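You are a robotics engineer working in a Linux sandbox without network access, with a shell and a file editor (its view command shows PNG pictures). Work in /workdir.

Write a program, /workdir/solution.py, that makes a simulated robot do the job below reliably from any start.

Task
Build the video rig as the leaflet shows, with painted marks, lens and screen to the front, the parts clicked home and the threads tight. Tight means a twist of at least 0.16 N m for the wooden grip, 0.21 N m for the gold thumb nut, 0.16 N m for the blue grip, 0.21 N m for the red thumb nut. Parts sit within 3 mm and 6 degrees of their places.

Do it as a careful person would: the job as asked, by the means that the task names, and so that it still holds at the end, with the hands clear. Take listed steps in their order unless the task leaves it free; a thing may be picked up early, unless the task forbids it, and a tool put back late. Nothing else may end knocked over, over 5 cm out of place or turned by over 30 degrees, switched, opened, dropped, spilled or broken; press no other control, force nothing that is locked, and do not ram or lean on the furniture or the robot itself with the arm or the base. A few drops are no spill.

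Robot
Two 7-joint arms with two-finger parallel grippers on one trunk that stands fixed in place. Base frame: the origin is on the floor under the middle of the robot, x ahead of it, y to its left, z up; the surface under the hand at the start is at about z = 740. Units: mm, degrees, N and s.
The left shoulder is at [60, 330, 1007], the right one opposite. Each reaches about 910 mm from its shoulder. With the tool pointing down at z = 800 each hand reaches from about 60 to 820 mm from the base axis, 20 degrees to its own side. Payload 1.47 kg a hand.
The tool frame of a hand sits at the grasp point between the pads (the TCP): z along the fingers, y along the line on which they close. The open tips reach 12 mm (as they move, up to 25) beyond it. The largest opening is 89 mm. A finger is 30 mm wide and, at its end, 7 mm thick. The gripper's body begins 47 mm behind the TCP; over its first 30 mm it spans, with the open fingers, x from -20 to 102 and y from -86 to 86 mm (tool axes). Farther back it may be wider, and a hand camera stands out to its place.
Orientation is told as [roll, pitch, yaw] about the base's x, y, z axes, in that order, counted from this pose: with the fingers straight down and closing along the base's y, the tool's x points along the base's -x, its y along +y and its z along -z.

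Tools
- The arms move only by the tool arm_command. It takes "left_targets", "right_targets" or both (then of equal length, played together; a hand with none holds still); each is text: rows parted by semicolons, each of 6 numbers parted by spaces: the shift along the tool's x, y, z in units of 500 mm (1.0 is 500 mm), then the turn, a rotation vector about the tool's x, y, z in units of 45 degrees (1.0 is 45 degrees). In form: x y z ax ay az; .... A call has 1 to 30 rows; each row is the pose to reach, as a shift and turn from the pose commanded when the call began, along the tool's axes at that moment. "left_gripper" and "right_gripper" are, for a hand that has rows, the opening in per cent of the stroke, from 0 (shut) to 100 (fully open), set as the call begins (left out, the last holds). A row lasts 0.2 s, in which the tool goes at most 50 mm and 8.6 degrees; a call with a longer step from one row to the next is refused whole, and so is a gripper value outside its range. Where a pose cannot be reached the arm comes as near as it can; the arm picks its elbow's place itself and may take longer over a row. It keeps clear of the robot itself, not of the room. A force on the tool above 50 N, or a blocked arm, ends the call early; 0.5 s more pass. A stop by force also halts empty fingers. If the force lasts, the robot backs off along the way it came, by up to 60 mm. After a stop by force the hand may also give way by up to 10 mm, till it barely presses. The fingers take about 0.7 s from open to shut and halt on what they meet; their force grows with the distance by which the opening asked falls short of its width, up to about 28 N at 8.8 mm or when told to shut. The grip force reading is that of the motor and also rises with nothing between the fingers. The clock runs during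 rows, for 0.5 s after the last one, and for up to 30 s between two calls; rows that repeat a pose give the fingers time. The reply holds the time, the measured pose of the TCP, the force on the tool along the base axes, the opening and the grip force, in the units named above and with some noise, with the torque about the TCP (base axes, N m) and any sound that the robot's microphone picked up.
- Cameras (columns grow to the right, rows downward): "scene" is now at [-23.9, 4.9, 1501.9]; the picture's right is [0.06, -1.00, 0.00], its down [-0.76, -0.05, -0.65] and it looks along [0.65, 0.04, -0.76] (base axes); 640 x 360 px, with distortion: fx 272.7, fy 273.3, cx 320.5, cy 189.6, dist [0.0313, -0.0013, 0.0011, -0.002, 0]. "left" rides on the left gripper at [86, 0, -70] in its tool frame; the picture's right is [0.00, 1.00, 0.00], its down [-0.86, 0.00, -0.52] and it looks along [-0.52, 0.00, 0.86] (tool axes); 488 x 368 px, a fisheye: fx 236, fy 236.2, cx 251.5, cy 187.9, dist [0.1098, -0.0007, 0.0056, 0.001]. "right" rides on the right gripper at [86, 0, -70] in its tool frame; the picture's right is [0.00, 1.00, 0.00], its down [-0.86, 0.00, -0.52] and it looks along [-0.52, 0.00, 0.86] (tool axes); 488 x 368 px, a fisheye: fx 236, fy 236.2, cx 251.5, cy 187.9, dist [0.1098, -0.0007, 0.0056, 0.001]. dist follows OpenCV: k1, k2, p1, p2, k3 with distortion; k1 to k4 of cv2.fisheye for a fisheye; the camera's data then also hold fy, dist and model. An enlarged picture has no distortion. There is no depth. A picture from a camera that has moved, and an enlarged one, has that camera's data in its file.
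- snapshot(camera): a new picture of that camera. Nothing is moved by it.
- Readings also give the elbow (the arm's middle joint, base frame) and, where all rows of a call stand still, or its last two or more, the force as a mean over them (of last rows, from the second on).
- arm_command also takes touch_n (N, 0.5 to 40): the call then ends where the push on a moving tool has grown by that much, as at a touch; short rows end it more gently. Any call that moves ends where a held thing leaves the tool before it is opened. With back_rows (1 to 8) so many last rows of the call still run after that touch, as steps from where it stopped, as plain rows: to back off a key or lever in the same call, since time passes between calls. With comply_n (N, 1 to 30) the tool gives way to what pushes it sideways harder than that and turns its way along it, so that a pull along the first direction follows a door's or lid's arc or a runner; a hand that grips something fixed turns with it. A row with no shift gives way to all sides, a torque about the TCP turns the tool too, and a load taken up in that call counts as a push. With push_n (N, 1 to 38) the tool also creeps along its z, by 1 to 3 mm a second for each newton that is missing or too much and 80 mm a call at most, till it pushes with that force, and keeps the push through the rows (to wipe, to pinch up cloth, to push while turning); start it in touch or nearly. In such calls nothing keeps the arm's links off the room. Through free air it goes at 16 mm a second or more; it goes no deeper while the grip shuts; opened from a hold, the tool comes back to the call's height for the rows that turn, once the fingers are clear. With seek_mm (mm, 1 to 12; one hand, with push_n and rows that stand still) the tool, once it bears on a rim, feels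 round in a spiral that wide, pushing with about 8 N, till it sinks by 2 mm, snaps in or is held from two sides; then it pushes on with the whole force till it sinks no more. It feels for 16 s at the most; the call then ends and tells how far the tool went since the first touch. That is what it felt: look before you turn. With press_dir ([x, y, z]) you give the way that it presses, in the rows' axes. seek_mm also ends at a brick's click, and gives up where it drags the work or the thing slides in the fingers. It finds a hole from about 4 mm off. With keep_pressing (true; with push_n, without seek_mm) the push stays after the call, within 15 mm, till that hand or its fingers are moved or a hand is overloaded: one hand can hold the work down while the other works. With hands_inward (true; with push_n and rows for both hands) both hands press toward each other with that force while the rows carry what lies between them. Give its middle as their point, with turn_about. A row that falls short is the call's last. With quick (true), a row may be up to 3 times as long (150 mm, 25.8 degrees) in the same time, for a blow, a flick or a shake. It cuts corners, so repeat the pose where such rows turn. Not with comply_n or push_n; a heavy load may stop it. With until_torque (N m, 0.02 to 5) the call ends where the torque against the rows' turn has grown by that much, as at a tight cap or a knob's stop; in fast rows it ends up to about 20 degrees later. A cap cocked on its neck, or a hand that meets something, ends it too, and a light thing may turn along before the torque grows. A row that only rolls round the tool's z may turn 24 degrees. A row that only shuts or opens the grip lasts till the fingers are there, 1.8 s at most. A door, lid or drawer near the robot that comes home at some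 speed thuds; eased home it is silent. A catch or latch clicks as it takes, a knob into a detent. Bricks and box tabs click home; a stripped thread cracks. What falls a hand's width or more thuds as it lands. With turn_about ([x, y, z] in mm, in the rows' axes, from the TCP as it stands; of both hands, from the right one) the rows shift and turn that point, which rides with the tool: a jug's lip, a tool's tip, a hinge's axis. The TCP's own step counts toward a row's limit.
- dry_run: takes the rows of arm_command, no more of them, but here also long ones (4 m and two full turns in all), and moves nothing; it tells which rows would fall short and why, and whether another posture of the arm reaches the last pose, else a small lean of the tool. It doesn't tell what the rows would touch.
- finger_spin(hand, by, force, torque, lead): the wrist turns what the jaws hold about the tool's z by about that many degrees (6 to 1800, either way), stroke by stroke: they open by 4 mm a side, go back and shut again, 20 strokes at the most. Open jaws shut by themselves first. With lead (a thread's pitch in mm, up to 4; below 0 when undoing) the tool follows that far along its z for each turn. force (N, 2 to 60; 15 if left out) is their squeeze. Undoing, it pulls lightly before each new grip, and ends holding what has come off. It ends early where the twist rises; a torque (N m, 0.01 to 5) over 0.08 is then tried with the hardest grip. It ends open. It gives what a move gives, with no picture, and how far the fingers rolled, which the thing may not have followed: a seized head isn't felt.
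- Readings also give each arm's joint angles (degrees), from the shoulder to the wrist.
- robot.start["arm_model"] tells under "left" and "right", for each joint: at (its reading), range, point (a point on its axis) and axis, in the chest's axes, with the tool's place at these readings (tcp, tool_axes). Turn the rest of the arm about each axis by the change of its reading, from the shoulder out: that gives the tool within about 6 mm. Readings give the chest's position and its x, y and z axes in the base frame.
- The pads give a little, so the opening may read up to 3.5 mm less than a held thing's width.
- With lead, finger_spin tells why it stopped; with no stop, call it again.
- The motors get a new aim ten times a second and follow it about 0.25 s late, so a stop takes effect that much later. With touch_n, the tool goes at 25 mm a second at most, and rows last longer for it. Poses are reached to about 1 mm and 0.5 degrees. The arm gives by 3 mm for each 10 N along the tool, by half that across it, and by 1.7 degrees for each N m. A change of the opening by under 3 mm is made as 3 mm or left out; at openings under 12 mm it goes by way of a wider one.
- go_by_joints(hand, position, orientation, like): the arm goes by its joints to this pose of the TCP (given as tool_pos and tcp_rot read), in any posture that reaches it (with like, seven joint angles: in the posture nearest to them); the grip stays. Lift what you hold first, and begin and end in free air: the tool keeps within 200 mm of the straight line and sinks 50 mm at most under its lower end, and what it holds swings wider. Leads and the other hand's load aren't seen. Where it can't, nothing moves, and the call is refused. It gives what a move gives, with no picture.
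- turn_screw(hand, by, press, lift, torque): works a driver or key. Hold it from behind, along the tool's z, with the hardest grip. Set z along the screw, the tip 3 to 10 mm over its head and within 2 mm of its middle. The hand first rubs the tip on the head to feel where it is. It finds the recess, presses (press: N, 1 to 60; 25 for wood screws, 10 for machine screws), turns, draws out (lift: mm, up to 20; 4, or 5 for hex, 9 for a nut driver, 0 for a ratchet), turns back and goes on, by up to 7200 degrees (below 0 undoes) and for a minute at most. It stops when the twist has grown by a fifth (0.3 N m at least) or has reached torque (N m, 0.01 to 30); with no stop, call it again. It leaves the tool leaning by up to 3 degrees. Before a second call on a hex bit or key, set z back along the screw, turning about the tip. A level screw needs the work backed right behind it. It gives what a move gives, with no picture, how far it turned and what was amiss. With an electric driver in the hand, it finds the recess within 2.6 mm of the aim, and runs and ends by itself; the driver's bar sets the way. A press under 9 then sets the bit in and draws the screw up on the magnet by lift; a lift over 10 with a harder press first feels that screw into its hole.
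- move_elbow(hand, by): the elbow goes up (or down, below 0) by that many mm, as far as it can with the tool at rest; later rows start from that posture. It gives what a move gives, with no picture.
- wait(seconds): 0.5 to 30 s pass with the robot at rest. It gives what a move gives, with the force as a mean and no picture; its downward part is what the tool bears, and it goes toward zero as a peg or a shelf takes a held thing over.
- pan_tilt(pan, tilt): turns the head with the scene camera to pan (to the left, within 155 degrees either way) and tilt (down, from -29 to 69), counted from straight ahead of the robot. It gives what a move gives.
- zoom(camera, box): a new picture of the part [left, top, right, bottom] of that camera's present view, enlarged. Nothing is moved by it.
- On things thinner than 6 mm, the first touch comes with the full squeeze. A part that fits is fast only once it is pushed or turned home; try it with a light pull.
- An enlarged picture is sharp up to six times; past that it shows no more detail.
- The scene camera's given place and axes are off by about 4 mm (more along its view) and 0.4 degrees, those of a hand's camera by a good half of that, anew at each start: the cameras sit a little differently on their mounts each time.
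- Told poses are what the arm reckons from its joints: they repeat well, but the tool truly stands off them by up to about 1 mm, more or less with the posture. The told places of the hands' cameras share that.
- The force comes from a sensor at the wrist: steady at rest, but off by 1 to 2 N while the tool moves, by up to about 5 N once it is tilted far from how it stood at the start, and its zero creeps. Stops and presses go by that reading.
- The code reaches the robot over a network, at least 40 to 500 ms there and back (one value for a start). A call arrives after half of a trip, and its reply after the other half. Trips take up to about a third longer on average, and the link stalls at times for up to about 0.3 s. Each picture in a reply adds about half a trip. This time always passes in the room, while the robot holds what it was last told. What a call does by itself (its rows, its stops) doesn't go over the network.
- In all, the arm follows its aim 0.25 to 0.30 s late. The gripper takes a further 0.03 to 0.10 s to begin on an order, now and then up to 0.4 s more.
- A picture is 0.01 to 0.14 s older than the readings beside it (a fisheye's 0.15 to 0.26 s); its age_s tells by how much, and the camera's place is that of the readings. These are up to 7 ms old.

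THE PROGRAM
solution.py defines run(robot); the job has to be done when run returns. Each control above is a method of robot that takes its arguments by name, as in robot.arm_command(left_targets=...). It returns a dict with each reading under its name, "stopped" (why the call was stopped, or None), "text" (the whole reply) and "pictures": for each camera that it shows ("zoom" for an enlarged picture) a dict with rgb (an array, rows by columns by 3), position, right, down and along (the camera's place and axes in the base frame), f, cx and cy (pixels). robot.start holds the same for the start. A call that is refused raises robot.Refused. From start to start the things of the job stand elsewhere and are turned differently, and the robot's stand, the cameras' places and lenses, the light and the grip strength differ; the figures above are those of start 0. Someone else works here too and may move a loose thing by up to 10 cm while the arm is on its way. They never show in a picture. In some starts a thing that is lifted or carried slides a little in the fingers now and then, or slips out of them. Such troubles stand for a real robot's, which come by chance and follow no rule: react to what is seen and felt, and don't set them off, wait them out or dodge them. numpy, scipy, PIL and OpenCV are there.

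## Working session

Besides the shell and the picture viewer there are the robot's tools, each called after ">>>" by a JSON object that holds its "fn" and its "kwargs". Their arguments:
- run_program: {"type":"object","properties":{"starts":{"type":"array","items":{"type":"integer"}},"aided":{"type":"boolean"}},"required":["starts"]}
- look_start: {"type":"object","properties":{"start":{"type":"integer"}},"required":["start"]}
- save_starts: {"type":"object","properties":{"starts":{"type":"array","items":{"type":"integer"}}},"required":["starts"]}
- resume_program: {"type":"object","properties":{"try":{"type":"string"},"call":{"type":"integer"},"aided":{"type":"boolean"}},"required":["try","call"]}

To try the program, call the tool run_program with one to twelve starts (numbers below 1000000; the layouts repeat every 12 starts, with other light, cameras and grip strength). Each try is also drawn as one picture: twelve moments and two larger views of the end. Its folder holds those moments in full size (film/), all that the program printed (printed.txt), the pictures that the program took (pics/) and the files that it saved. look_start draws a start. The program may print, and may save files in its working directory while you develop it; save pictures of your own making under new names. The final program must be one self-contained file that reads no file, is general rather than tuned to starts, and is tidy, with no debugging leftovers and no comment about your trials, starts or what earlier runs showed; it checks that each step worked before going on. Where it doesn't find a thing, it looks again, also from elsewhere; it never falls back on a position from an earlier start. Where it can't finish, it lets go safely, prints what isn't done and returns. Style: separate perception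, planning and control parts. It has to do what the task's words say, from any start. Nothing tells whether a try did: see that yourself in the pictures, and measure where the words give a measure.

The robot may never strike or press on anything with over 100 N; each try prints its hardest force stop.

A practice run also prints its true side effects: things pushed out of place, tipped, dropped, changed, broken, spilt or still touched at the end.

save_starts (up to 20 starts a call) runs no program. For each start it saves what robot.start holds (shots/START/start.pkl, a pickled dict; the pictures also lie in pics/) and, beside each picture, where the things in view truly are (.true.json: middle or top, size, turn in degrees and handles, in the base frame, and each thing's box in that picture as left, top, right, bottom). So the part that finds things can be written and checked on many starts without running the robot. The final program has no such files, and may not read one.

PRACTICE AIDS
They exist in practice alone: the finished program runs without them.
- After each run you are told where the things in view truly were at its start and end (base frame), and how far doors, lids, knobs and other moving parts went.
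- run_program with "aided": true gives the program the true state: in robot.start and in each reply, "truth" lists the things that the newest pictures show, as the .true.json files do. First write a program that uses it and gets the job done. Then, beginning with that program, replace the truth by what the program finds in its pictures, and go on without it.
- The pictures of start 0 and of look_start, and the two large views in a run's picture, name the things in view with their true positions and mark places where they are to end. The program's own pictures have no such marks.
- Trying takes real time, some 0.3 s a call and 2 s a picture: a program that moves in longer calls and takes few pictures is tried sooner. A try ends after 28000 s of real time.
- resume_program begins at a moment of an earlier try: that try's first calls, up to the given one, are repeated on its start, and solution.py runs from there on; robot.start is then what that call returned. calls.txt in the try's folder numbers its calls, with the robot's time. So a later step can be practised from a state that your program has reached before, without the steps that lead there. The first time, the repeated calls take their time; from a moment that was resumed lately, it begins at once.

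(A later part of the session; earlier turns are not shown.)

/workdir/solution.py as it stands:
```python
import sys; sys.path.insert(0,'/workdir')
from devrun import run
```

```bash
cd /workdir; sed -n 331,610p src/h_job.py
```

```text
        for other in neighbours(self.scene.loose[part], self.scene):
            with suppress(Blocked):
                self.move_aside(other.part, depth + 1)
                return False
        raise Blocked("no grasp is free")

    def clear_away(self, bar_too, *but):
        """Moves the parts that lie where the rig will need the room."""
        for part in list(self.scene.loose):
            if part not in {*but, *self.fast} and in_the_way(self.scene.loose[part].skin, self.scene, bar_too).any():
                self.persist(partial(self.move_aside, part), 5)

    # ---- Moving the base plate

    def draw_plate_near(self):
        """Takes the base plate by its front frame and slides it to the site."""
        arms, hands, scene = self.arms, self.hands, self.scene
        plate, width = scene.rig[PLATE], 60.4
        if np.less(gap(plate.pose, scene.site), (10, 3)).all():
            return True
        hand = "left" if plate.pose[1, 3] > 0 else "right"
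        grasp = upright_tool((FRONT_X, 0, 12 + fingertip(width + 10)), 90 * SIDE[hand])
        hands.travel(hand, backed(plate.pose @ grasp, STANDOFF), width + 10)
        self.find_rig(self.pictures(hand, plate.middle, 130))
        arms.move(hand, backed(plate.pose @ grasp, 7), 20)
        arms.move(hand, backed(plate.pose @ grasp, -4), 1.2, touch_n=3)
        arms.move(hand, backed(arms.tool(hand), fingertip(width) - fingertip(width + 10) + 1.6))
        arms.stay(hand, 1, width - 10)
        if abs(arms.opening(hand) - width) < 4:
            held = inv(arms.tool(hand)) @ plate.pose
            arms.move(hand, scene.site @ inv(held), 6, touch_n=25)
            scene.move_rig(arms.tool(hand) @ held)
        arms.stay(hand, 1, width + 10)
        hands.withdraw(hand, STANDOFF)
        self.find_rig(self.pictures(hand, plate.middle, 130))
        return np.less(gap(plate.pose, scene.site), (10, 3)).all()

    def push_plate_back(self):
        """Slides the rig back to where the base plate lay; tells whether it is there."""
        hands, plate = self.hands, self.scene.rig[PLATE]
        if np.less(gap(plate.pose, self.home), (2.5, 1.2)).all():
            return True
        for hand in HANDS:
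            hands.park(hand)
        for hand in HANDS:
            hands.go(hand, shifted(plate.pose @ pushing_pose(hand), -16 * plate.pose[:3, 0]), 0)
        for goal in (self.home @ pose(-6 * X), self.home):
            self.find_rig([self.eyes.close_up(camera, plate.middle, 150) for camera in ("scene",) + HANDS])
            hands.push_plate(goal)
        for hand in HANDS:
            hands.withdraw(hand, STANDOFF)
        self.find_rig([self.eyes.close_up(camera, plate.middle, 150) for camera in ("scene",) + HANDS])
        return np.less(gap(plate.pose, self.home), (25, 10)).all()

    # ---- Building

    def aim(self):
        """From above its seat: lines the held part up by eye; returns the seat."""
        hands, scene, grip = self.hands, self.scene, self.hands.grip
        part = grip.load.part
        parent, hover = PARTS[part.parent], pose((part.entry + HOVER) * Z)
        for _ in range(4):
            mouth = apply(scene.seat(part), (part.entry + 0.35 * part.shape.high[2]) * Z)
            guess, views = self.look_in_hand(mouth, part.shape.radius + 32)
            pictures = [view.picture for view in views]
            T, certainty = facing(guess.things[0], views, scene.things())
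            if part.turns == 1 and certainty >= self.marks.get(part, MARK_UNKNOWN) - 1 and certainty and gap(T, guess.pose)[1] > 90:
                self.marks.pop(part, None)
                raise Trouble("its mark does not face the front")
            if guess.support < 0.4:
                raise Trouble("it is not in the hand as it should be")
            self.find_rig(pictures, guess.things)
            seats = fit_pair(guess, scene.rig[parent], pictures, scene.things(parent)) @ part.spins
            seat = seats[gap(seats, guess.pose)[1].argmin()]
            grip.load.pose = inv(self.arms.tool(grip.hand)) @ guess.pose
            off, turn = gap(guess.pose, seat @ hover)
            if off < 2.5 and turn < 2:
                return seat
            tool = seat @ hover @ inv(grip.load.pose)
            if turn > 25 or not reaches(grip.hand, tool, 2, 160) or scene.obstacles().room(grip.hand, tool, grip.grasp.width) < 1:
                break
            self.arms.follow(grip.hand, np.array([*line(self.arms.tool(grip.hand), tool, 10), tool]))
            hands.check_grip()
        raise Trouble("it cannot be lined up in this grasp")

    def put_in(self, target):
        """Puts the held part into its seat and lets go; tells whether it is built in."""
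        hands, scene, grip = self.hands, self.scene, self.hands.grip
        part, hand, clicks = grip.load.part, grip.hand, self.arms.clicks
        hands.travel(hand, shifted(target, (part.entry + HOVER + 10) * Z) @ inv(grip.load.pose))
        for offsets in SEARCHES:
            seat = self.aim()
            rise = letting_go(scene.obstacles(), hand, seat @ inv(grip.load.pose), grip.grasp.width, part, -0.3)[1]
            if rise is None:
                raise Trouble("the fingers have no room at the seat")
            if hands.insert(seat, rise, offsets):
                break
        else:
            raise Trouble("it does not go in")
        if part.joint == "thread":
            fast = hands.screw_on(TORQUE_MARGIN * part.tight)
        else:
            fast = self.arms.clicks > clicks
            hands.let_go()
        if fast:
            self.fast.add(part)
        hands.withdraw(hand)
        return self.secure(part, hand)

    def look_at_seat(self, hand, part):
        """Sees how a part sits that was left at its seat; returns that seat."""
        scene, thing = self.scene, self.scene.loose[part]
        place, radius = apply(scene.seat(part), (part.entry + part.shape.high[2]) / 2 * Z), part.shape.radius + 30
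        pictures = self.pictures(hand, place, radius) if hand else self.look_round(place, radius, 2)
        self.find_rig(pictures)
        guess = fit_at_seat(thing, scene.seat(part), self.views(pictures, part), scene.things(part))
        if guess is None and hand:
            return self.look_at_seat(None, part)
        if guess is None:
            self.fast.discard(part)
            scene.lost[part] = scene.loose.pop(part)
            raise Trouble("it is not in its seat")
        parent = PARTS[part.parent]
        seat = fit_pair(guess, scene.rig[parent], pictures, scene.things(part, parent))
        scene.loose[part] = guess.things[0]
        return seat

    def sits_well(self, part, seat):
        return np.less(misfit(self.scene.loose[part], seat), (3, 3, 5.5) if part in self.fast else (2.5, 2.2, 4.5)).all()

    def secure(self, part, hand=None):
        """Checks a part that is in its seat, and drives it home if need be; tells whether it is built in."""
        scene, felt_home = self.scene, False
        for attempt in range(3):
            seat = self.look_at_seat(hand, part)
            if hand and not self.sits_well(part, seat) and (part in self.fast or not in_mouth(scene.loose[part], seat)):
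                seat = self.look_at_seat(None, part)
            well, inside = self.sits_well(part, seat), in_mouth(scene.loose[part], seat)
            if (well or inside and felt_home) and (part in self.fast or part.joint == "slide"):
                scene.rig[part] = Thing(part, scene.seat(part))
                del scene.loose[part]
                return True
            if attempt == 2 or not inside:
                break
            if part.joint == "thread":
                hand = self.tighten(part)
            else:
                hand, height = self.press(part, seat, hand)
                felt_home = abs(height) < 2
        self.fast.discard(part)
        self.pull_out.add(part)
        return False

    def press(self, part, seat, hand):
        """Presses a part home with shut fingertips; returns the hand that did it, and how far above its seat it felt the part."""
        scene, thing, clicks = self.scene, self.scene.loose[part], self.arms.clicks
        hand, tool = plan_press(Thing(part, seat), scene.obstacles(part), [hand, OTHER[hand]] if hand else list(HANDS))
        self.hands.travel(hand, shifted(tool, (max(misfit(thing, seat)[1], 0) + 9) * Z), 0)
        height = self.hands.press_home(hand, tool, (7, 15, 23, 30, 36) if part.joint == "click" else (7,))
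        if self.arms.clicks > clicks:
            self.fast.add(part)
        return hand, height

    def tighten(self, part):
        """Takes a part that stands on its thread and screws it tight; returns the hand that did it."""
        transfer = Regrasps(self.scene.loose[part], self.scene).search(0)
        if transfer is None:
            raise Trouble("no grasp is free")
        hand, grasp = transfer.hand, transfer.grasp
        self.hands.travel(hand, backed(transfer.source @ grasp.pose, STANDOFF), grasp.width + transfer.spread)
        self.hands.grasp(hand, Thing(part, transfer.source), grasp)
        if self.hands.screw_on(TORQUE_MARGIN * part.tight):
            self.fast.add(part)
        self.hands.withdraw(hand)
        return hand

    def advance(self, part):
        """Takes a part one transfer further; tells whether it is built in."""
        scene = self.scene
        if part not in scene.loose:
            self.search(part)
        seated = in_mouth(scene.loose[part], scene.seat(part))
        if seated and part not in self.pull_out:
            return self.secure(part)
        self.pull_out.discard(part)
        try:
            transfer = self.pick_up(part, aside=not self.make_out_mark(part))
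        except Blocked:
            return self.make_room(part)
        except Caught:
            if seated and part.joint == "click":
                self.fast.add(part)
            raise
        try:
            if transfer.onward:
                self.hand_over(transfer.onward)
                transfer = transfer.onward
            return self.put_in(transfer.target) if transfer.final else self.put_down(transfer.target)
        except Trouble as trouble:
            if not isinstance(trouble, Slipped):
                self.shunned.append((transfer.hand, transfer.target @ transfer.grasp.pose))
            raise

    def build_in(self, part):
        if part is BAR:
            self.clear_away(True, part)
        self.shunned.clear()
        self.persist(partial(self.advance, part), 12)

    def audit(self):
        """Looks the rig over from three sides; parts that are no longer in it are taken for lost."""
        scene = self.scene
        pictures = self.look_round(apply(scene.rig[PLATE].pose, (20, 0, 110)), 210, 2)
        self.find_rig(pictures)
        views = [Evidence(picture) for picture in pictures]
        for part in KIT[::-1]:
            alike, area = colour_areas(scene.rig[part], views, scene.things(part))
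            if alike < 0.25 * area - 20 and all(PARTS[other.parent] is not part for other in KIT if other in scene.rig):
                scene.lost[part] = scene.rig.pop(part)
                self.fast.discard(part)

    def build(self):
        """Builds in, in the leaflet's order, whatever is not in the rig."""
        self.clear_away(False)
        self.persist(self.draw_plate_near, 4)
        for _ in range(2):
            for part in KIT:
                if part not in self.scene.rig:
                    self.build_in(part)
            with suppress(Trouble):
                self.audit()
            if len(self.scene.rig) > len(KIT):
                break

    def finish(self):
        """Empties the hands, slides the rig back and takes the hands away; tells whether the rig is back."""
        with suppress(Trouble):
            self.recover(None)
            if self.hands.grip:
                self.hands.let_go()
        try:
            self.persist(self.push_plate_back, 3)
            return True
        except Trouble:
            return False
        finally:
            for hand in HANDS:
                with suppress(Trouble):
                    self.hands.park(hand)


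def survey(arms, eyes):
    for _ in range(2):
        with suppress(Trouble):
            return Survey(arms, eyes).first_look()
    return None


def run(robot):
    arms = Arms(robot)
    eyes = Eyes(arms)
    scene = survey(arms, eyes)
    if scene is None:
        print("Nothing is built: the base plate was not found.")
        return
    builder = Builder(arms, eyes, scene)
    try:
        builder.build()
    except Trouble as trouble:
        print(f"Gave up: {trouble}.")
    if not builder.finish():
        print("Not done: the base plate is not back in its place.")
    missing = [part.name for part in KIT if part not in scene.rig]
    print(f"Not done: {', '.join(missing)}." if missing else "The rig is built.")
```

```bash
cd /workdir; cat src/g_control.py
```

```text
# ======================================================================================================
# Control
# ======================================================================================================

class Slipped(Trouble):
    """The hand has lost what it held."""


class OutOfReach(Trouble):
    """The arm cannot follow a path in its present posture."""


class Caught(Trouble):
    """A part does not come along when it is lifted."""


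class Arms:
    """The robot's readings and its moves."""

    def __init__(self, robot):
        self.robot, self.readings = robot, robot.start
        self.clicks, self.pressing = 0, 0.0

    def call(self, name, **arguments):
        """Runs a control of the robot, and returns why it stopped early, if it did."""
        try:
            reply = getattr(self.robot, name)(**arguments)
        except self.robot.Refused as refusal:
            raise Trouble(str(refusal)) from refusal
        self.readings = {**self.readings, **reply}
        self.clicks += bool(re.search(r"heard:.*(snap|click)", reply["text"]))
        return reply["stopped"]

    def tool(self, hand):
        turn = Rotation.from_euler("xyz", self.readings[f"{hand}_tcp_rot"], degrees=True).as_matrix()
        return pose(self.readings[f"{hand}_tool_pos"], turn @ DOWN)

    def opening(self, hand):
        return float(np.clip(self.readings[f"{hand}_gripper_width"], 0, STROKE))

    def bodies(self, camera):
        """The convex bodies of the robot that may stand in this camera's way."""
        found, cube = [], corners(np.array([[(-55.0,) * 3, (55.0,) * 3]]))[0]
        for hand in HANDS:
            tool, boxes = self.tool(hand), hand_boxes(self.opening(hand))
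            if hand == camera:
                boxes = finger_boxes(self.opening(hand))
                boxes[:, 0, 2] = np.maximum(boxes[:, 0, 2], -85)
            elif camera == "scene":
                joints = [shoulder(hand), self.readings[f"{hand}_elbow"], posture(hand, tool)[2], apply(tool, -250 * Z)]
                found += [np.vstack([a + cube, b + cube]) for a, b in zip(joints, joints[1:])]
            elif gap(tool, self.tool(camera))[0] > 250:
                continue
            found += list(apply(tool, np.vstack([corners(boxes), corners(boxes) * [1, -1, 1]])))
        return found

    @staticmethod
    def rows(steps):
        """The text of the rows; steps holds, by hand, the poses to pass in the frame of the tool as it stands."""
        tables = {hand: np.c_[poses[:, :3, 3] / 500, rotvec(poses[:, :3, :3]) / 45] for hand, poses in steps.items()}
        return {f"{hand}_targets": ";".join(" ".join(f"{value:.6f}" for value in row) for row in table)
                for hand, table in tables.items()}

    def command(self, steps, opening=None, **options):
        if opening is not None:
            options.update({f"{hand}_gripper": float(np.clip(100 * opening / STROKE, 0, 100)) for hand in steps})
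        return self.call("arm_command", **self.rows(steps), **options)

    def follow(self, hand, poses, opening=None, rehearse=False, **options):
        """Passes through the poses; returns why it stopped early, if it did."""
        start = self.tool(hand)
        while len(poses):
            steps = inv(start) @ poses[:30]
            steps = steps[np.maximum.accumulate(gap(steps, np.eye(4))[1]) < 168]
            if rehearse:
                misses = re.findall(r"short by ([\d.]+) mm and ([\d.]+)", self.robot.dry_run(**self.rows({hand: steps}))["text"])
                if np.greater(np.array(misses, float).reshape(-1, 2), (6, 2.5)).any():
                    raise OutOfReach("the arm cannot go that way")
            stopped = self.command({hand: steps}, opening, **options)
            if stopped:
                return stopped
            start, poses, opening = poses[len(steps) - 1], poses[len(steps):], None
        return None

    def move(self, hand, T, step=30.0, **options):
        return self.follow(hand, line(self.tool(hand), T, step), **options)

    def stay(self, hand, rows=2, opening=None, **options):
        return self.command({hand: np.tile(np.eye(4), (rows, 1, 1))}, opening, **options)

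    def push(self, hand, force, rows=6):
        """Presses straight down with this force, giving way to the sides."""
        self.pressing = force
        self.stay(hand, rows, push_n=force, comply_n=1, press_dir=(-self.tool(hand)[2, :3]).tolist())

    def press(self, hand, forces, floor):
        """Presses harder and harder, till there is a click or the tool has sunk to this level."""
        clicks = self.clicks
        for force in forces:
            if self.clicks == clicks and self.tool(hand)[2, 3] > floor:
                self.push(hand, force, 8)

    def ease_off(self, hand):
        """Takes the push away in steps; the bent arm would skid if it straightened at once."""
        while self.pressing > 1:
            self.push(hand, 0.42 * self.pressing if self.pressing > 4.5 else 1)

    def go_by_joints(self, hand, T):
        """Takes up a pose in free air with the elbow up and the wrist unwound."""
        away = T[:3, 3] - shoulder(hand)
        like = [-SIDE[hand] * np.degrees(np.arctan2(away[1], away[0])), 10, 0, 100, 0, 70, SIDE[hand] * posture(hand, T)[1]]
        turn = Rotation.from_matrix(T[:3, :3] @ DOWN).as_euler("xyz", degrees=True)
        self.call("go_by_joints", hand=hand, position=T[:3, 3].tolist(), orientation=turn.tolist(), like=np.array(like).tolist())


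class Eyes:
    """Takes enlarged pictures of places in the room."""

    def __init__(self, arms):
        self.arms = arms
        self.lenses = dict(arms.robot.start["pictures"])
        self.mounts = {camera: np.eye(4) for camera in ("scene",) + HANDS}

    def face_table(self):
        self.arms.call("pan_tilt", pan=0, tilt=50)
        self.lenses["scene"] = self.arms.robot.snapshot(camera="scene")["pictures"]["scene"]

    def bounds(self, camera, points):
        """The corners of the box that points take up in a camera's plain picture."""
        lens = self.lenses[camera]
        if camera == "scene":
            local = (points - lens["position"]) @ np.c_[lens["right"], lens["down"], lens["along"]]
            flat = local[:, :2] / local[:, 2:]
        else:
            local = apply(inv(self.arms.tool(camera) @ HAND_CAMERA), points)
            flat = unit(local[:, :2]) * np.radians(np.minimum(angle(local, Z), 42))[:, None]
        pixels = flat * (1 + lens["dist"][0] * np.sum(flat ** 2, 1, keepdims=True)) * lens["f"] + [lens["cx"], lens["cy"]]
        return pixels.min(0), pixels.max(0)

    def picture(self, camera, low, high):
        size = np.array(self.lenses[camera]["rgb"].shape[1::-1])
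        half = np.clip((high - low) / 2, size / 12 if camera == "scene" else 50, size / 2)
        middle = np.clip((low + high) / 2, half, size - half)
        shot = self.arms.robot.zoom(camera=camera, box=np.r_[middle - half, middle + half].round().astype(int).tolist())
        return Picture(shot["pictures"]["zoom"], camera, self.mounts[camera], self.arms.bodies(camera))

    def close_up(self, camera, place, radius):
        return self.picture(camera, *self.bounds(camera, place + radius * sphere(40)))

    def tiles(self, camera, region, levels, columns, rows):
        """Pictures that together cover a region of the table."""
        low, high = self.bounds(camera, np.array(list(itertools.product(*region, levels)), float))
        low, high = np.maximum(low, 0), np.minimum(high, self.lenses[camera]["rgb"].shape[1::-1])
        size = (high - low) / [columns, rows]
        return [self.picture(camera, low + size * cell - 2, low + size * cell + size + 2)
                for cell in itertools.product(range(columns), range(rows))]


def parked(hand):
    return upright_tool((300, 620 * SIDE[hand], 1060), 180 + 50 * SIDE[hand])


@dataclass
class Grip:
    """A part in a hand; its pose is in the tool's frame."""
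    hand: str
    load: Thing
    grasp: np.record


class Hands:
    """Moves the hands about the scene, one at a time, and takes and leaves things."""

    def __init__(self, arms, scene):
        self.arms, self.scene = arms, scene
        self.grip = None

    def held(self):
        return Thing(self.grip.load.part, self.arms.tool(self.grip.hand) @ self.grip.load.pose)

    def check_grip(self):
        """Raises Slipped if the fingers have closed on nothing; the part is then lost."""
        if self.grip and self.arms.opening(self.grip.hand) < max(self.grip.grasp.width - 6, 0.3 * self.grip.grasp.width):
            self.scene.lost[self.grip.load.part] = self.held()
            self.grip = None
            raise Slipped("it slipped out of the fingers")

    def is_parked(self, hand):
        return gap(self.arms.tool(hand), parked(hand))[0] < 20

    def park(self, hand):
        if not self.is_parked(hand):
            try:
                self.go(hand, parked(hand))
            except OutOfReach:
                self.unwind(hand)

    def unwind(self, hand):
        """Parks the hand by way of its joints, high above everything, which gives the arm its plain posture back."""
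        if not self.is_parked(hand):
            self.arms.move(hand, raised(hand, self.arms.tool(hand), 1120), 40)
        self.arms.go_by_joints(hand, parked(hand))
        self.check_grip()

    def go(self, hand, T, opening=None):
        """Goes to a pose over the things that are in the way."""
        arms = self.arms
        load = self.grip.load if self.grip and self.grip.hand == hand else None
        other = [apply(arms.tool(OTHER[hand]), hand_points(round(arms.opening(OTHER[hand]))))]
        obstacles = self.scene.obstacles(extra=other + ([self.held().skin] if self.grip and not load else []))
        path = route(hand, arms.tool(hand), T, obstacles, max(arms.opening(hand), opening or 0), load)
        stopped = arms.follow(hand, np.array([*path, T]), opening, rehearse=True)
        self.check_grip()
        if stopped:
            raise Trouble(f"the hand was stopped: {stopped}")
        if np.greater(gap(arms.tool(hand), T), (12, 5)).any():
            raise OutOfReach("the hand did not get there")

    def reach(self, hand, T, opening=None):
        """The same, if need be in another posture."""
        try:
            self.go(hand, T, opening)
        except OutOfReach:
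            self.unwind(hand)
            self.go(hand, T, opening)

    def travel(self, hand, T, opening=None):
        """The same once the other hand is out of the way."""
        self.park(OTHER[hand])
        self.reach(hand, T, opening)

    def withdraw(self, hand, by=45.0):
        """Draws the hand back along its fingers."""
        self.arms.move(hand, raised(hand, backed(self.arms.tool(hand), by), 0), 15)

    def reach_in(self, hand, tool, grasp):
        """From in front of a part: brings the open fingers round it."""
        arms = self.arms
        arms.move(hand, backed(tool, STANDOFF - 22))
        arms.move(hand, backed(tool, 6 if grasp.skim else 1), 5, touch_n=4)
        if grasp.skim and gap(arms.tool(hand), tool)[0] < 8:
            advance = fingertip(grasp.width) - fingertip(arms.opening(hand))
            arms.move(hand, backed(tool, -advance - 4), 1, touch_n=2)
            if advance > 1:
                arms.move(hand, backed(arms.tool(hand), advance - 0.4))
        if gap(arms.tool(hand), tool)[0] > 4.5:
            raise Trouble("the fingers met something on their way in")
        if gap(arms.tool(hand), tool)[0] > 0.9 and not grasp.skim:
            arms.move(hand, tool)

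    def pinch(self, hand, thing, grasp):
        """From in front of a thing: reaches in and shuts the fingers on it; returns the grip."""
        arms = self.arms
        self.reach_in(hand, thing.pose @ grasp.pose, grasp)
        arms.stay(hand, 1, grasp.width - 10)
        if not -4.5 < arms.opening(hand) - grasp.width < 2.5 or arms.opening(hand) < 0.3 * grasp.width:
            arms.stay(hand, 1, arms.opening(hand) + 14)
            raise Trouble("the fingers did not find it as thick as it is")
        local = inv(arms.tool(hand)) @ thing.pose
        squared = turned(local, aligning(local[:3, :3] @ grasp.pose[:3, 1], Y), apply(local, grasp.centre))
        return Grip(hand, Thing(thing.part, shifted(squared, -apply(squared, grasp.centre)[1] * Y)), grasp)

    def grasp(self, hand, thing, grasp):
        self.grip = self.pinch(hand, thing, grasp)
        del self.scene.loose[thing.part]

    def take(self, hand, thing, grasp):
        self.grasp(hand, thing, grasp)
        if not self.lift(LIFT):
            self.arms.move(hand, thing.pose @ grasp.pose, 4, touch_n=6)
            self.let_go()
            raise Caught("it is caught on something")

    def take_over(self, hand, grasp):
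        """From in front of the held part: takes it from the other hand, which then leaves."""
        giver, self.grip = self.grip, self.pinch(hand, self.held(), grasp)
        self.arms.stay(giver.hand, 1, giver.grasp.width + 11)
        self.withdraw(giver.hand, STANDOFF)
        self.park(giver.hand)

    def lift(self, by):
        """Raises the held part; tells whether it came along freely."""
        arms, hand = self.arms, self.grip.hand
        arms.ease_off(hand)
        stopped = arms.move(hand, raised(hand, shifted(arms.tool(hand), by * Z), 0), 7, touch_n=5 + 2 * self.grip.load.part.bulk[1])
        self.check_grip()
        return not stopped

    def let_go(self, spread=None):
        """Opens the fingers and takes down where the part was left."""
        thing, (hand, width) = self.held(), (self.grip.hand, self.grip.grasp.width)
        self.arms.stay(hand, 1, width + (spread or release_spread(width)))
        self.scene.loose[thing.part], self.grip = thing, None
        return thing

    def set_down(self, T):
        """From above: lowers the held part onto the ground in this pose, lets go and withdraws."""
        arms, hand = self.arms, self.grip.hand
        tool = T @ inv(self.grip.load.pose)
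        arms.move(hand, shifted(tool, 4 * Z), 6, touch_n=4) or arms.move(hand, shifted(tool, -5 * Z), 1.2, touch_n=2.5)
        self.check_grip()
        thing = self.let_go(11.0)
        thing.pose = self.scene.ground.settled(thing.part, thing.pose)
        self.withdraw(hand, STANDOFF)

    def height(self, seat):
        return self.held().pose[2, 3] - seat[2, 3]

    def engage(self, seat, deepest, offsets):
        """From above its seat: lowers the held part into the mouth, trying beside it if it lands on the rim; tells if it is in."""
        arms, hand, part = self.arms, self.grip.hand, self.grip.load.part
        tool, clicks = seat @ inv(self.grip.load.pose), arms.clicks
        inside = part.entry - (2 if part.entry - part.travel < SHALLOW else 4)
        for offset in offsets:
            aim = shifted(tool, seat[:3, :2] @ offset)
            arms.move(hand, shifted(aim, (part.entry + 4) * Z), 8)
            arms.move(hand, shifted(aim, max(part.entry - 7, deepest) * Z), 1.5, touch_n=3)
            arms.press(hand, (4, 9, 15) if part.entry < SHALLOW else (4,), tool[2, 3] + inside - 1)
            self.check_grip()
            if arms.clicks > clicks or self.height(seat) < inside or not self.lift(4):
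                return True
        self.lift(HOVER - 4)
        return False

    def lower(self, seat, deepest):
        """Slides the held part down its seat to this height; where it binds, it is pushed and gives way to the sides."""
        arms, hand, part = self.arms, self.grip.hand, self.grip.load.part
        for _ in range(4):
            if self.height(seat) > deepest + 1.5:
                arms.ease_off(hand)
                if arms.move(hand, shifted(arms.tool(hand), (deepest - self.height(seat)) * Z), 3, touch_n=4):
                    arms.push(hand, 5)
                    if self.height(seat) < deepest + (CATCH if part.joint == "click" else 7):
                        break

    def insert(self, seat, rise, offsets):
        """Puts the held part in, down to this height over its seat or till it clicks; tells whether it went in."""
        arms, hand, part = self.arms, self.grip.hand, self.grip.load.part
        deepest, clicks = max(rise, part.travel), arms.clicks
        if not self.engage(seat, deepest, offsets):
            return False
        if part.entry >= SHALLOW and arms.clicks == clicks:
            self.lower(seat, deepest)
        if rise == 0 and arms.clicks == clicks:
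            centred = part.joint == "click" and np.linalg.norm(self.grip.grasp.centre[:2] - part.press[:2]) < 12
            forces = [force for force in ((5, 10, 15, 20, 25) if centred else (4,)) if force > arms.pressing]
            arms.press(hand, forces, arms.tool(hand)[2, 3] - self.height(seat) - 2.5)
        arms.ease_off(hand)
        self.check_grip()
        if part.joint == "slide" and self.height(seat) > rise + 0.4 * part.entry:
            raise Trouble("it jams on its way in")
        return True

    def press_home(self, hand, tool, forces):
        """From above: presses with shut fingertips, harder and harder; returns how far above this pose they stopped."""
        arms = self.arms
        arms.move(hand, shifted(tool, -2 * Z), 1.5, touch_n=3)
        arms.press(hand, forces, tool[2, 3] - 5)
        arms.ease_off(hand)
        height = arms.tool(hand)[2, 3] - tool[2, 3]
        arms.move(hand, raised(hand, shifted(arms.tool(hand), 45 * Z), 0), 12)
        return height

    def screw_on(self, torque):
        """Starts the held part on its thread under a light push, then spins it till it is tight."""
        arms, hand = self.arms, self.grip.hand
        arms.push(hand, 6)
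        arms.command({hand: pose(R=rot(np.outer(np.arange(1, 13) * 13.5, Z)))}, push_n=6, comply_n=1)
        arms.ease_off(hand)
        for _ in range(4):
            if arms.call("finger_spin", hand=hand, by=900, force=20, torque=torque, lead=THREAD_PITCH):
                break
        tight = "torque asked for" in arms.readings["text"]
        self.let_go(8.0)
        return tight

    def push_plate(self, goal):
        """From in front of its edge: slides the base plate to this pose with both hands."""
        arms, plate = self.arms, self.scene.rig[PLATE].pose
        for hand in HANDS:
            arms.move(hand, shifted(plate @ pushing_pose(hand), 4 * plate[:3, 0]), 2, touch_n=2)
        stations = line(plate, goal, 6, 1) @ inv(plate)
        for chunk in np.array_split(stations, len(stations) // 31 + 1):
            tools = {hand: arms.tool(hand) for hand in HANDS}
            motions = chunk @ plate @ inv(self.scene.rig[PLATE].pose)
            arms.command({hand: inv(tool) @ motions @ tool for hand, tool in tools.items()}, touch_n=35)
            middle = np.mean([arms.tool(hand)[:3, 3] - tool[:3, 3] for hand, tool in tools.items()], 0)
            self.scene.move_rig(shifted(pose(self.scene.rig[PLATE].pose[:3, 3], (chunk[-1] @ plate)[:3, :3]), middle))
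        arms.command({hand: inv(arms.tool(hand)) @ shifted(arms.tool(hand), -12 * goal[:3, 0])[None] for hand in HANDS})


def ring(radius, count):
    turns = np.arange(count) * 2 * np.pi / count
    return list(radius * np.c_[np.cos(turns), np.sin(turns)])


SHALLOW = 9.0               # in joints less deep than this, the catch begins right at the mouth
CATCH = 22.0                # in deeper ones it may begin this far above the seat
THREAD_PITCH = 1.27
SEARCHES = [np.zeros(2)] + ring(1.0, 4), [np.zeros(2)] + ring(1.9, 6)
```

```bash
cd /workdir; cat devrun.py; cat lg.sh; cat dev.cfg; cat /tmp/a.txt
```

```text
"""dev wrapper: logging, checkpoints, overlays. solution.py = `from devrun import run`"""
import sys,os,pickle,time,traceback,types,io
sys.path.insert(0,'/workdir')
import rig
from rig import *
import dd
CFG={};exec(open('/workdir/dev.cfg').read(),CFG)
LOG=open('log.txt','w',buffering=1)
def f1(v):return '('+' '.join('%.1f'%x for x in np.ravel(v))+')'
class St:n=0;t=0;truth={};builder=None;depth=0;short=[];z0=None
def log(*a):print(St.n,*a,file=LOG)
class Proxy:
    def __init__(s,r):s.r=r;s.start=r.start;s.Refused=r.Refused
    def __getattr__(s,name):
        def f(**k):
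            try:r=getattr(s.r,name)(**k)
            except s.r.Refused as e:St.n+=1;log('  REFUSED',name,e);raise
            St.n+=1
            for t in r.get('truth',[]) or []:St.truth[t['name']]=t
            if name in('zoom','snapshot'):return r
            if name=='dry_run':
                if 'short' in r['text']:log('  DRY',r['text'][:200],[f1(St.last[h+'_joint angles']) for h in HANDS if h+'_targets' in k])
                return r
            St.last=r
            St.t=r.get('t',St.t)
            hs=[h for h in HANDS if h+'_targets' in k or k.get('hand')==h]
            o={a:(round(b,1) if isinstance(b,float) else b) for a,b in k.items() if not a.endswith('targets') and a not in('hand','comply_n','position','orientation','like','press_dir')}
            keys=('t:','left_','right_','chest','head ')
            ex=[re.sub(r'stopped in row (\d+).*by as much.*',r'touch\1',x)[:110] for x in r['text'].split('\n') if x and not x.startswith(keys) and 'joints allow' not in x]
            for h in hs:log('  ',h[0],name[:4] if name!='arm_command' else 'r%d'%(k[h+'_targets'].count(';')+1),' '.join('%s=%s'%(a.replace(h+'_',''),b) for a,b in o.items()),f1(r[h+'_tool_pos']) if St.z0 is None else '@'+f1(r[h+'_tool_pos']-St.z0),f1(r[h+'_tcp_rot']),'F',f1(r[h+'_contact_force']),'T'+' '.join('%.2f'%x for x in r[h+'_ft_torque']) if 'push_n' in k or name=='finger_spin' else '','w',r[h+'_gripper_width'],*ex)
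            return r
        return f
class Pk(pickle.Pickler):
    def persistent_id(s,o):
        if isinstance(o,Part) and (o.name in PARTS or o is LEAFLET):return o.name
        if isinstance(o,Proxy):return '@robot'
def dump(o,fn):
    with open(fn,'wb') as f:Pk(f).dump(o)
def undump(fn,robot=None):
    class U(pickle.Unpickler):
        def persistent_load(s,n):return robot if n=='@robot' else PARTS.get(n,LEAFLET)
    return U(open(fn,'rb')).load()
def err(t):
    tr=St.truth.get(dd.NM.get(t.part.name,t.part.name))
    if not tr:return ''
    v=apply(t.pose,t.part.shape.vertices);return 'err'+f1((v.min(0)+v.max(0))/2-tr['centre'])
def desc(t):return '%s %s up%s yaw %.0f %s'%(t.part.name[:6],f1(t.middle),'('+' '.join('%.2f'%x for x in t.pose[2,:3])+')',np.degrees(np.arctan2(-t.pose[0,1],t.pose[1,1])),err(t))
def overlay(tag,pics,things):
    ims=[]
    for p in pics[:4]:
        im=dd.draw(p,things,im=(255*(p.rgb/255.)**.65).astype(np.uint8));im=dd.up(p,im) if p.camera!='scene' else im
        c=np.zeros((488,im.shape[1],3),np.uint8);c[:min(488,im.shape[0])]=im[:488];ims.append(c)
    os.makedirs('ov',exist_ok=True);cv2.imwrite('ov/%04d_%s.jpg'%(St.n,tag),np.hstack(ims)[...,::-1])
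def wrap(owner,name,after=None,before=None):
    f=getattr(owner,name)
    def g(*a,**k):
        if before:before(*a,**k)
        t=time.process_time()
        try:r=f(*a,**k)
        except Trouble as e:
            St.z0=None
            if not getattr(e,'told',0):e.told=1;log('TROUBLE in',name,':',e);St.short.append('%d %s:%s'%(St.n,name,str(e)[:60]))
            raise
        if after:after(r,*a,**k)
        return r
    setattr(owner,name,g)
def _gs(s):return {k:v for k,v in s.__dict__.items() if k!='smooth'}
Picture.__getstate__=_gs
def bare(x):return [bare(y) for y in x] if isinstance(x,list) else Thing(x.part,x.pose) if isinstance(x,Thing) else x
def keep(tag,*o):
    if CFG.get('keep'):
        os.makedirs('k',exist_ok=True)
        dump(bare(list(o))+[St.truth.get(dd.NM.get(o[0].part.name,o[0].part.name))],'k/%04d_%s.pkl'%(St.n,tag))
def a_recheck(r,thing,views,earlier,ground,others):
    pics=[v.picture for v in views]
    log(' recheck',desc(r) if r else 'NONE','moved'+f1(gap(r.pose@r.part.spins@pose(r.part.shape.middle),thing.pose@pose(r.part.shape.middle))[0].min()) +' v%d/%d'%(len(r.pictures),len(earlier)) if r else '');overlay('look',pics,[r or thing]);keep('look',thing,pics,ground,others,[v.picture for v in earlier])
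wrap(rig,'recheck',a_recheck)
def a_facing(r,thing,views,others):
    if thing.part.mark:log(' facing',f1([mark_shown(Thing(thing.part,thing.pose@T),views,others) for T in thing.part.twins]),r[1])
wrap(rig,'facing',a_facing)
def a_inhand(g,thing,tool,views,others):
    a,b=inv(tool)@thing.pose,inv(tool)@g.pose;m=thing.part.shape.middle
    log(' inhand sup %.2f seen %.0f'%(g.support,g.seen),'d',f1(apply(b,m)-apply(a,m)),f1(rotvec(b[:3,:3]@a[:3,:3].T)),'doubt',f1(g.doubt),err(g.things[0]));overlay('hand',[v.picture for v in views],g.things);keep('hand',thing,tool,[v.picture for v in views],others)
wrap(rig,'fit_in_hand',a_inhand)
def a_rig(r,scene,pics,others):log(' rig',r,f1(scene.rig[PLATE].pose[:3,3]),'%.1f'%rotvec(scene.rig[PLATE].pose[:3,:3])[2],err(scene.rig[PLATE]))
wrap(rig,'fit_rig',a_rig)
def a_pair(r,held,parent,pics,others):
    nom=parent.pose@pose(held.things[0].part.seat);seats=r@held.things[0].part.spins;S=seats[gap(seats,held.pose)[1].argmin()];d=inv(S)@held.pose
    log(' pair seat-nominal',f1((inv(nom)@r)[:3,3]),f1(rotvec((inv(nom)@r)[:3,:3])),'held-seat',f1(held.pose[:3,3]-S[:3,3]),f1(rotvec(held.pose[:3,:3]@S[:3,:3].T)))
    overlay('pair',pics,held.things+[Thing(parent.part,r@inv(pose(held.things[0].part.seat)))])
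wrap(rig,'fit_pair',a_pair)
def a_plan(tr,thing,scene,shunned,aside):
    part=thing.part
    a,b=tr.source@tr.grasp.pose,tr.target@tr.grasp.pose
    log('PLAN',part.name,tr.hand,'xyz'[np.abs(tr.grasp.pose[:3,1]).argmax()],tr.grasp.width,'lean %.0f/%.0f'%(lean(a),lean(b)),'final' if tr.final else 'HANDOVER' if tr.onward else 'aside '*aside+'to '+f1(tr.target[:3,3]),'cost %.1f'%tr.cost,'centre',f1(tr.grasp.centre))
wrap(rig,'plan_transfer',a_plan)
def b_insert(s,seat,rise,offs):St.z0=(seat@inv(s.grip.load.pose))[:3,3];log(' insert rise',rise,'tool at seat',f1(St.z0))
def a_insert(r,s,seat,rise,offs):St.z0=None;log(' inserted',r,'clicks',s.arms.clicks,'height %.1f'%s.height(seat))
wrap(Hands,'insert',a_insert,b_insert)
def a_seat(g,thing,seat,views,others):
    log(' atseat',thing.part.name,'sup %.2f col %.2f'%(g.support,colours_shown(g.things[0],views,others)) if g else 'NONE',err(g.things[0]) if g else '',St.truth.get(dd.NM.get(thing.part.name,thing.part.name),{}).get('foot_top_z'));keep('seat',thing,seat,[v.picture for v in views],others)
    if not g:overlay('seat',[v.picture for v in views],[thing])
wrap(rig,'fit_at_seat',a_seat)
wrap(Builder,'look_at_seat',lambda r,s,hand,part:log(' INSPECT',part.name,'fast',part in s.fast,f1(misfit(s.scene.loose[part],r))))
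wrap(Hands,'press_home',lambda r,*a:log(' pressed %.1f'%r,'clicks',a[0].arms.clicks),lambda s,h,tool,f:log(' press at',f1(tool[:3,3])))
for o,ns in((Hands,'go take set_down screw_on engage take_over'),(Builder,'search find_rig aim put_in put_down pick_up recover persist get_rid secure hand_over audit')):
    for n in ns.split():wrap(o,n)
wrap(rig,'colour_areas',lambda r,t,v,o:sys._getframe(2).f_code.co_name=='audit' and log(' audit',t.part.name,f1(r)))
class Stop(BaseException):pass
Arms.pressing=0.0
def check(tag):
    if tag in CFG.get('cks',('s','00','03','05','06','09','11','14','16','17','20')):dump((St.builder,St.n),'ck_%s.pkl'%tag)
    0;log('CHECKPOINT',tag,'t %.0f cpu %.0f'%(St.t,time.process_time()))
    if tag==CFG.get('until'):raise Stop()
def run(robot):
    px=Proxy(robot);t0=time.time()
    try:
        if CFG.get('resume') and robot.start.get('t',1)!=0:
            b,St.n=undump(CFG['resume'],px);St.builder=b
            for k,v in Builder(b.arms,b.eyes,b.scene).__dict__.items():b.__dict__.setdefault(k,v)
            b.scene.__dict__.setdefault('lost',{})
        else:
            arms=Arms(px);eyes=Eyes(arms);St.builder=b=Builder(arms,eyes,Survey(arms,eyes).first_look())
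            for t in b.scene.things():log('  found',desc(t))
            check('s')
        if 'script' in CFG:CFG['script'](b,globals())
        else:
            if len(b.scene.rig)==1:b.clear_away(False);b.persist(b.draw_plate_near,4)
            for i,part in enumerate(KIT):
                if part in b.scene.rig or PARTS[part.parent] not in b.scene.rig or i in CFG.get('skip',()):continue
                if part is BAR and not(KIT[9] in b.scene.rig and KIT[10] in b.scene.rig):continue
                check('%02d'%i);log('=====',part.name)
                try:b.build_in(part)
                except Trouble as e:
                    log('FAILED',part.name,e);St.short.append('FAILED '+part.name)
                    if b.hands.grip:raise
            check('20')
            if len(b.scene.rig)>20:log('===== audit');b.build()
            log('HOME',b.finish(),f1(gap(b.scene.rig[PLATE].pose,b.home)))
    except Stop:pass
    except Exception:log(traceback.format_exc());print(traceback.format_exc()[-500:])
    print('built',len(St.builder.scene.rig)-1 if St.builder else None,'calls',St.n,'real %.0f'%(time.time()-t0),'; '.join(x for x in St.short if not x[0].isdigit()),'troubles',sum(x[0].isdigit() for x in St.short))
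def true(b,*names,tag=None):
    p=b.eyes.close_up('scene',b.scene.rig[PLATE].middle+60*Z,170)
    for n in names:
        t=St.truth.get(dd.NM.get(n,n));log('TRUE',n,t and {k:v for k,v in t.items() if k not in('name','box')})
    if tag:overlay(tag,[p],[])
#!/bin/bash
# lg.sh RUN : the story of a run, without moves
grep -E "PLAN|TROUBLE|=====|FAILED|INSPECT|DRY|REFUSED|HOME|inserted|pressed|NONE|Error" runs/$1/log.txt | cut -c1-${2:-130} | uniq -f1 -c | sed 's/^ *1 //;s/^ *//'
keep=1
lens hoo -1+0+0 ry64 45/39 (7)>ry72 6/0 8s | +1+0+0 ly72 60/30 (6) | +0-1+0 rx5 31/60 (9)>ly72 6/0 | +0+1+0 rx5 60/30 (7) | +0+0-1 ly72 6/0 (2) | +0+0+1 ly72 45/60 (13)>ry72 60/30 | +0+1+1 lx5 29/31 (12)>lx5 60/30 | +0-1+1 rx5 15/45 (12)>lx5 60/30
memory c -1+0+0 NONE@(483.2 -133.0) | +0-1+0 rx2 45/45 (8) | +0+0+1 lx2 60/52 (12)>H rx2 52/15 | +0+0-1 lx2 0/0 (2)
orange b -1+0+0 ly30 45/45 (9)>lx15 0/0 9s | +0-1+0 lx15 0/0 (9)>rx15 60/30 11s | +0+0+1 rx15 45/45 (12)>lx15 60/30 8s | +0+0-1 lx15 0/0 (1)
```

```bash
cd /workdir; cat /tmp/a.txt | tail -2; cat edit1.py; cat src/c_robot.py; grep -n "nut" src/b_parts.py
```

```text
memory c -1+0+0 NONE@(483.2 -133.0) | +0-1+0 rx2 45/45 (8) | +0+0+1 lx2 60/52 (12)>H rx2 52/15 | +0+0-1 lx2 0/0 (2)
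orange b -1+0+0 ly30 45/45 (9)>lx15 0/0 9s | +0-1+0 lx15 0/0 (9)>rx15 60/30 11s | +0+0+1 rx15 45/45 (12)>lx15 60/30 8s | +0+0-1 lx15 0/0 (1)
import re
def sub(fn,a,b):
    s=open(fn).read();assert s.count(a)==1,(fn,a,s.count(a));open(fn,'w').write(s.replace(a,b))
def cut(fn,a,z,b):
    s=open(fn).read();i=s.index(a);j=s.index(z,i) if z else len(s);open(fn,'w').write(s[:i]+b+s[j:])


# ======================================================================================================
# The robot's build
# ======================================================================================================

DOWN = np.diag([-1.0, 1.0, -1.0])       # the tool's axes at roll, pitch and yaw 0
SIDE = {"left": 1, "right": -1}
OTHER = {"left": "right", "right": "left"}
STROKE = 89.0
ARM_LENGTH, HAND_LENGTH, WRIST_OFFSET = 648.8, 247.0, 76.0
HAND_CAMERA = pose((86, 0, -70), np.array([[0, 1, 0], [-0.8555, 0, -0.5178], [-0.5178, 0, 0.8555]]).T)


def shoulder(hand):
    return np.array([60.0, 330.0 * SIDE[hand], 1007.0])


def upright_tool(position, yaw):
    """The tool pointing straight down."""
    return pose(position, rot(np.multiply.outer(yaw, Z)) @ DOWN)


def lean(T):
    return angle(T[..., :3, 2], -Z)


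def posture(hand, T):
    """For tool poses: how much farther the arm could stretch, the roll of its last joint, and its wrist."""
    away = np.einsum("...ji,...j", T[..., :3, :3], T[..., :3, 3] - shoulder(hand))
    radial = np.hypot(away[..., 0], away[..., 1])
    slack = ARM_LENGTH - np.hypot(away[..., 2] - HAND_LENGTH, radial - WRIST_OFFSET)
    local = -WRIST_OFFSET * unit(away * [1, 1, 0]) - HAND_LENGTH * Z
    wrist = T[..., :3, 3] + np.einsum("...ij,...j", T[..., :3, :3], local)
    return slack, np.degrees(np.arctan2(away[..., 1], away[..., 0])), wrist


def reaches(hand, T, slack=12.0, roll=152.0):
    spare, turn, wrist = posture(hand, T)
    apart = np.linalg.norm((wrist - shoulder(OTHER[hand]))[..., :2], axis=-1) > 225 + slack
    apart &= (wrist[..., 0] > 130) | (np.abs(wrist[..., 1]) > 400)
    return (spare > slack) & (spare < 400) & (np.abs(turn) < roll) & (wrist[..., 2] > 880) & (lean(T) < 66) & apart


def fingertip(opening):
    """How far the fingertips reach beyond the tool's origin."""
    return 25.3 - 55 * (1 - np.sqrt(1 - ((np.minimum(opening, STROKE) / 2 - 9) / 55) ** 2))


def finger_boxes(opening):
    """The fingers and the palm as boxes (low and high corner) in the half y > 0 of the tool's frame."""
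    tip, half, knee = fingertip(opening), opening / 2, 51 + 0.42 * opening
    return np.array([[(-15, half, tip - 40), (15, half + 6.5, tip)],
                     [(-7.5, half, tip - 40), (7.5, half + 12.5, tip - 8.5)],
                     [(-14, half + 1.5, tip - 60), (14, half + 16, tip - 38)],
                     [(-14, -1, -62), (14, half + 2, tip - 58)],
                     [(-8, half + 12, -90), (8, (half + 16 + knee) / 2, tip - 48)],
                     [(-8, half + 12, -90), (8, knee, -32 - 0.3 * opening)],
                     [(-22, -1, -150), (22, 52, -45)]])


def hand_boxes(opening):
    """The whole hand with its camera and flange."""
    return np.vstack([finger_boxes(opening),
                      [[(-37, -1, -150), (37, 52, -75)], [(-57, -1, -118), (-30, 22, -80)], [(70, -1, -100), (112, 15, -60)],
                       [(30, -1, -122), (86, 15, -85)], [(-42, -1, -290), (42, 42, -150)]]])
106:def nut_model(colour):
244:    Part("gold thumb nut", nut_model("gold"), "top bar", (0, STUD_Y, 10), 11.3, "thread", ROUND, tight=0.21, travel=8),
245:    Part("red thumb nut", nut_model("red"), "top bar", (0, -STUD_Y, 10), 11.3, "thread", ROUND, tight=0.21, travel=8),
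```

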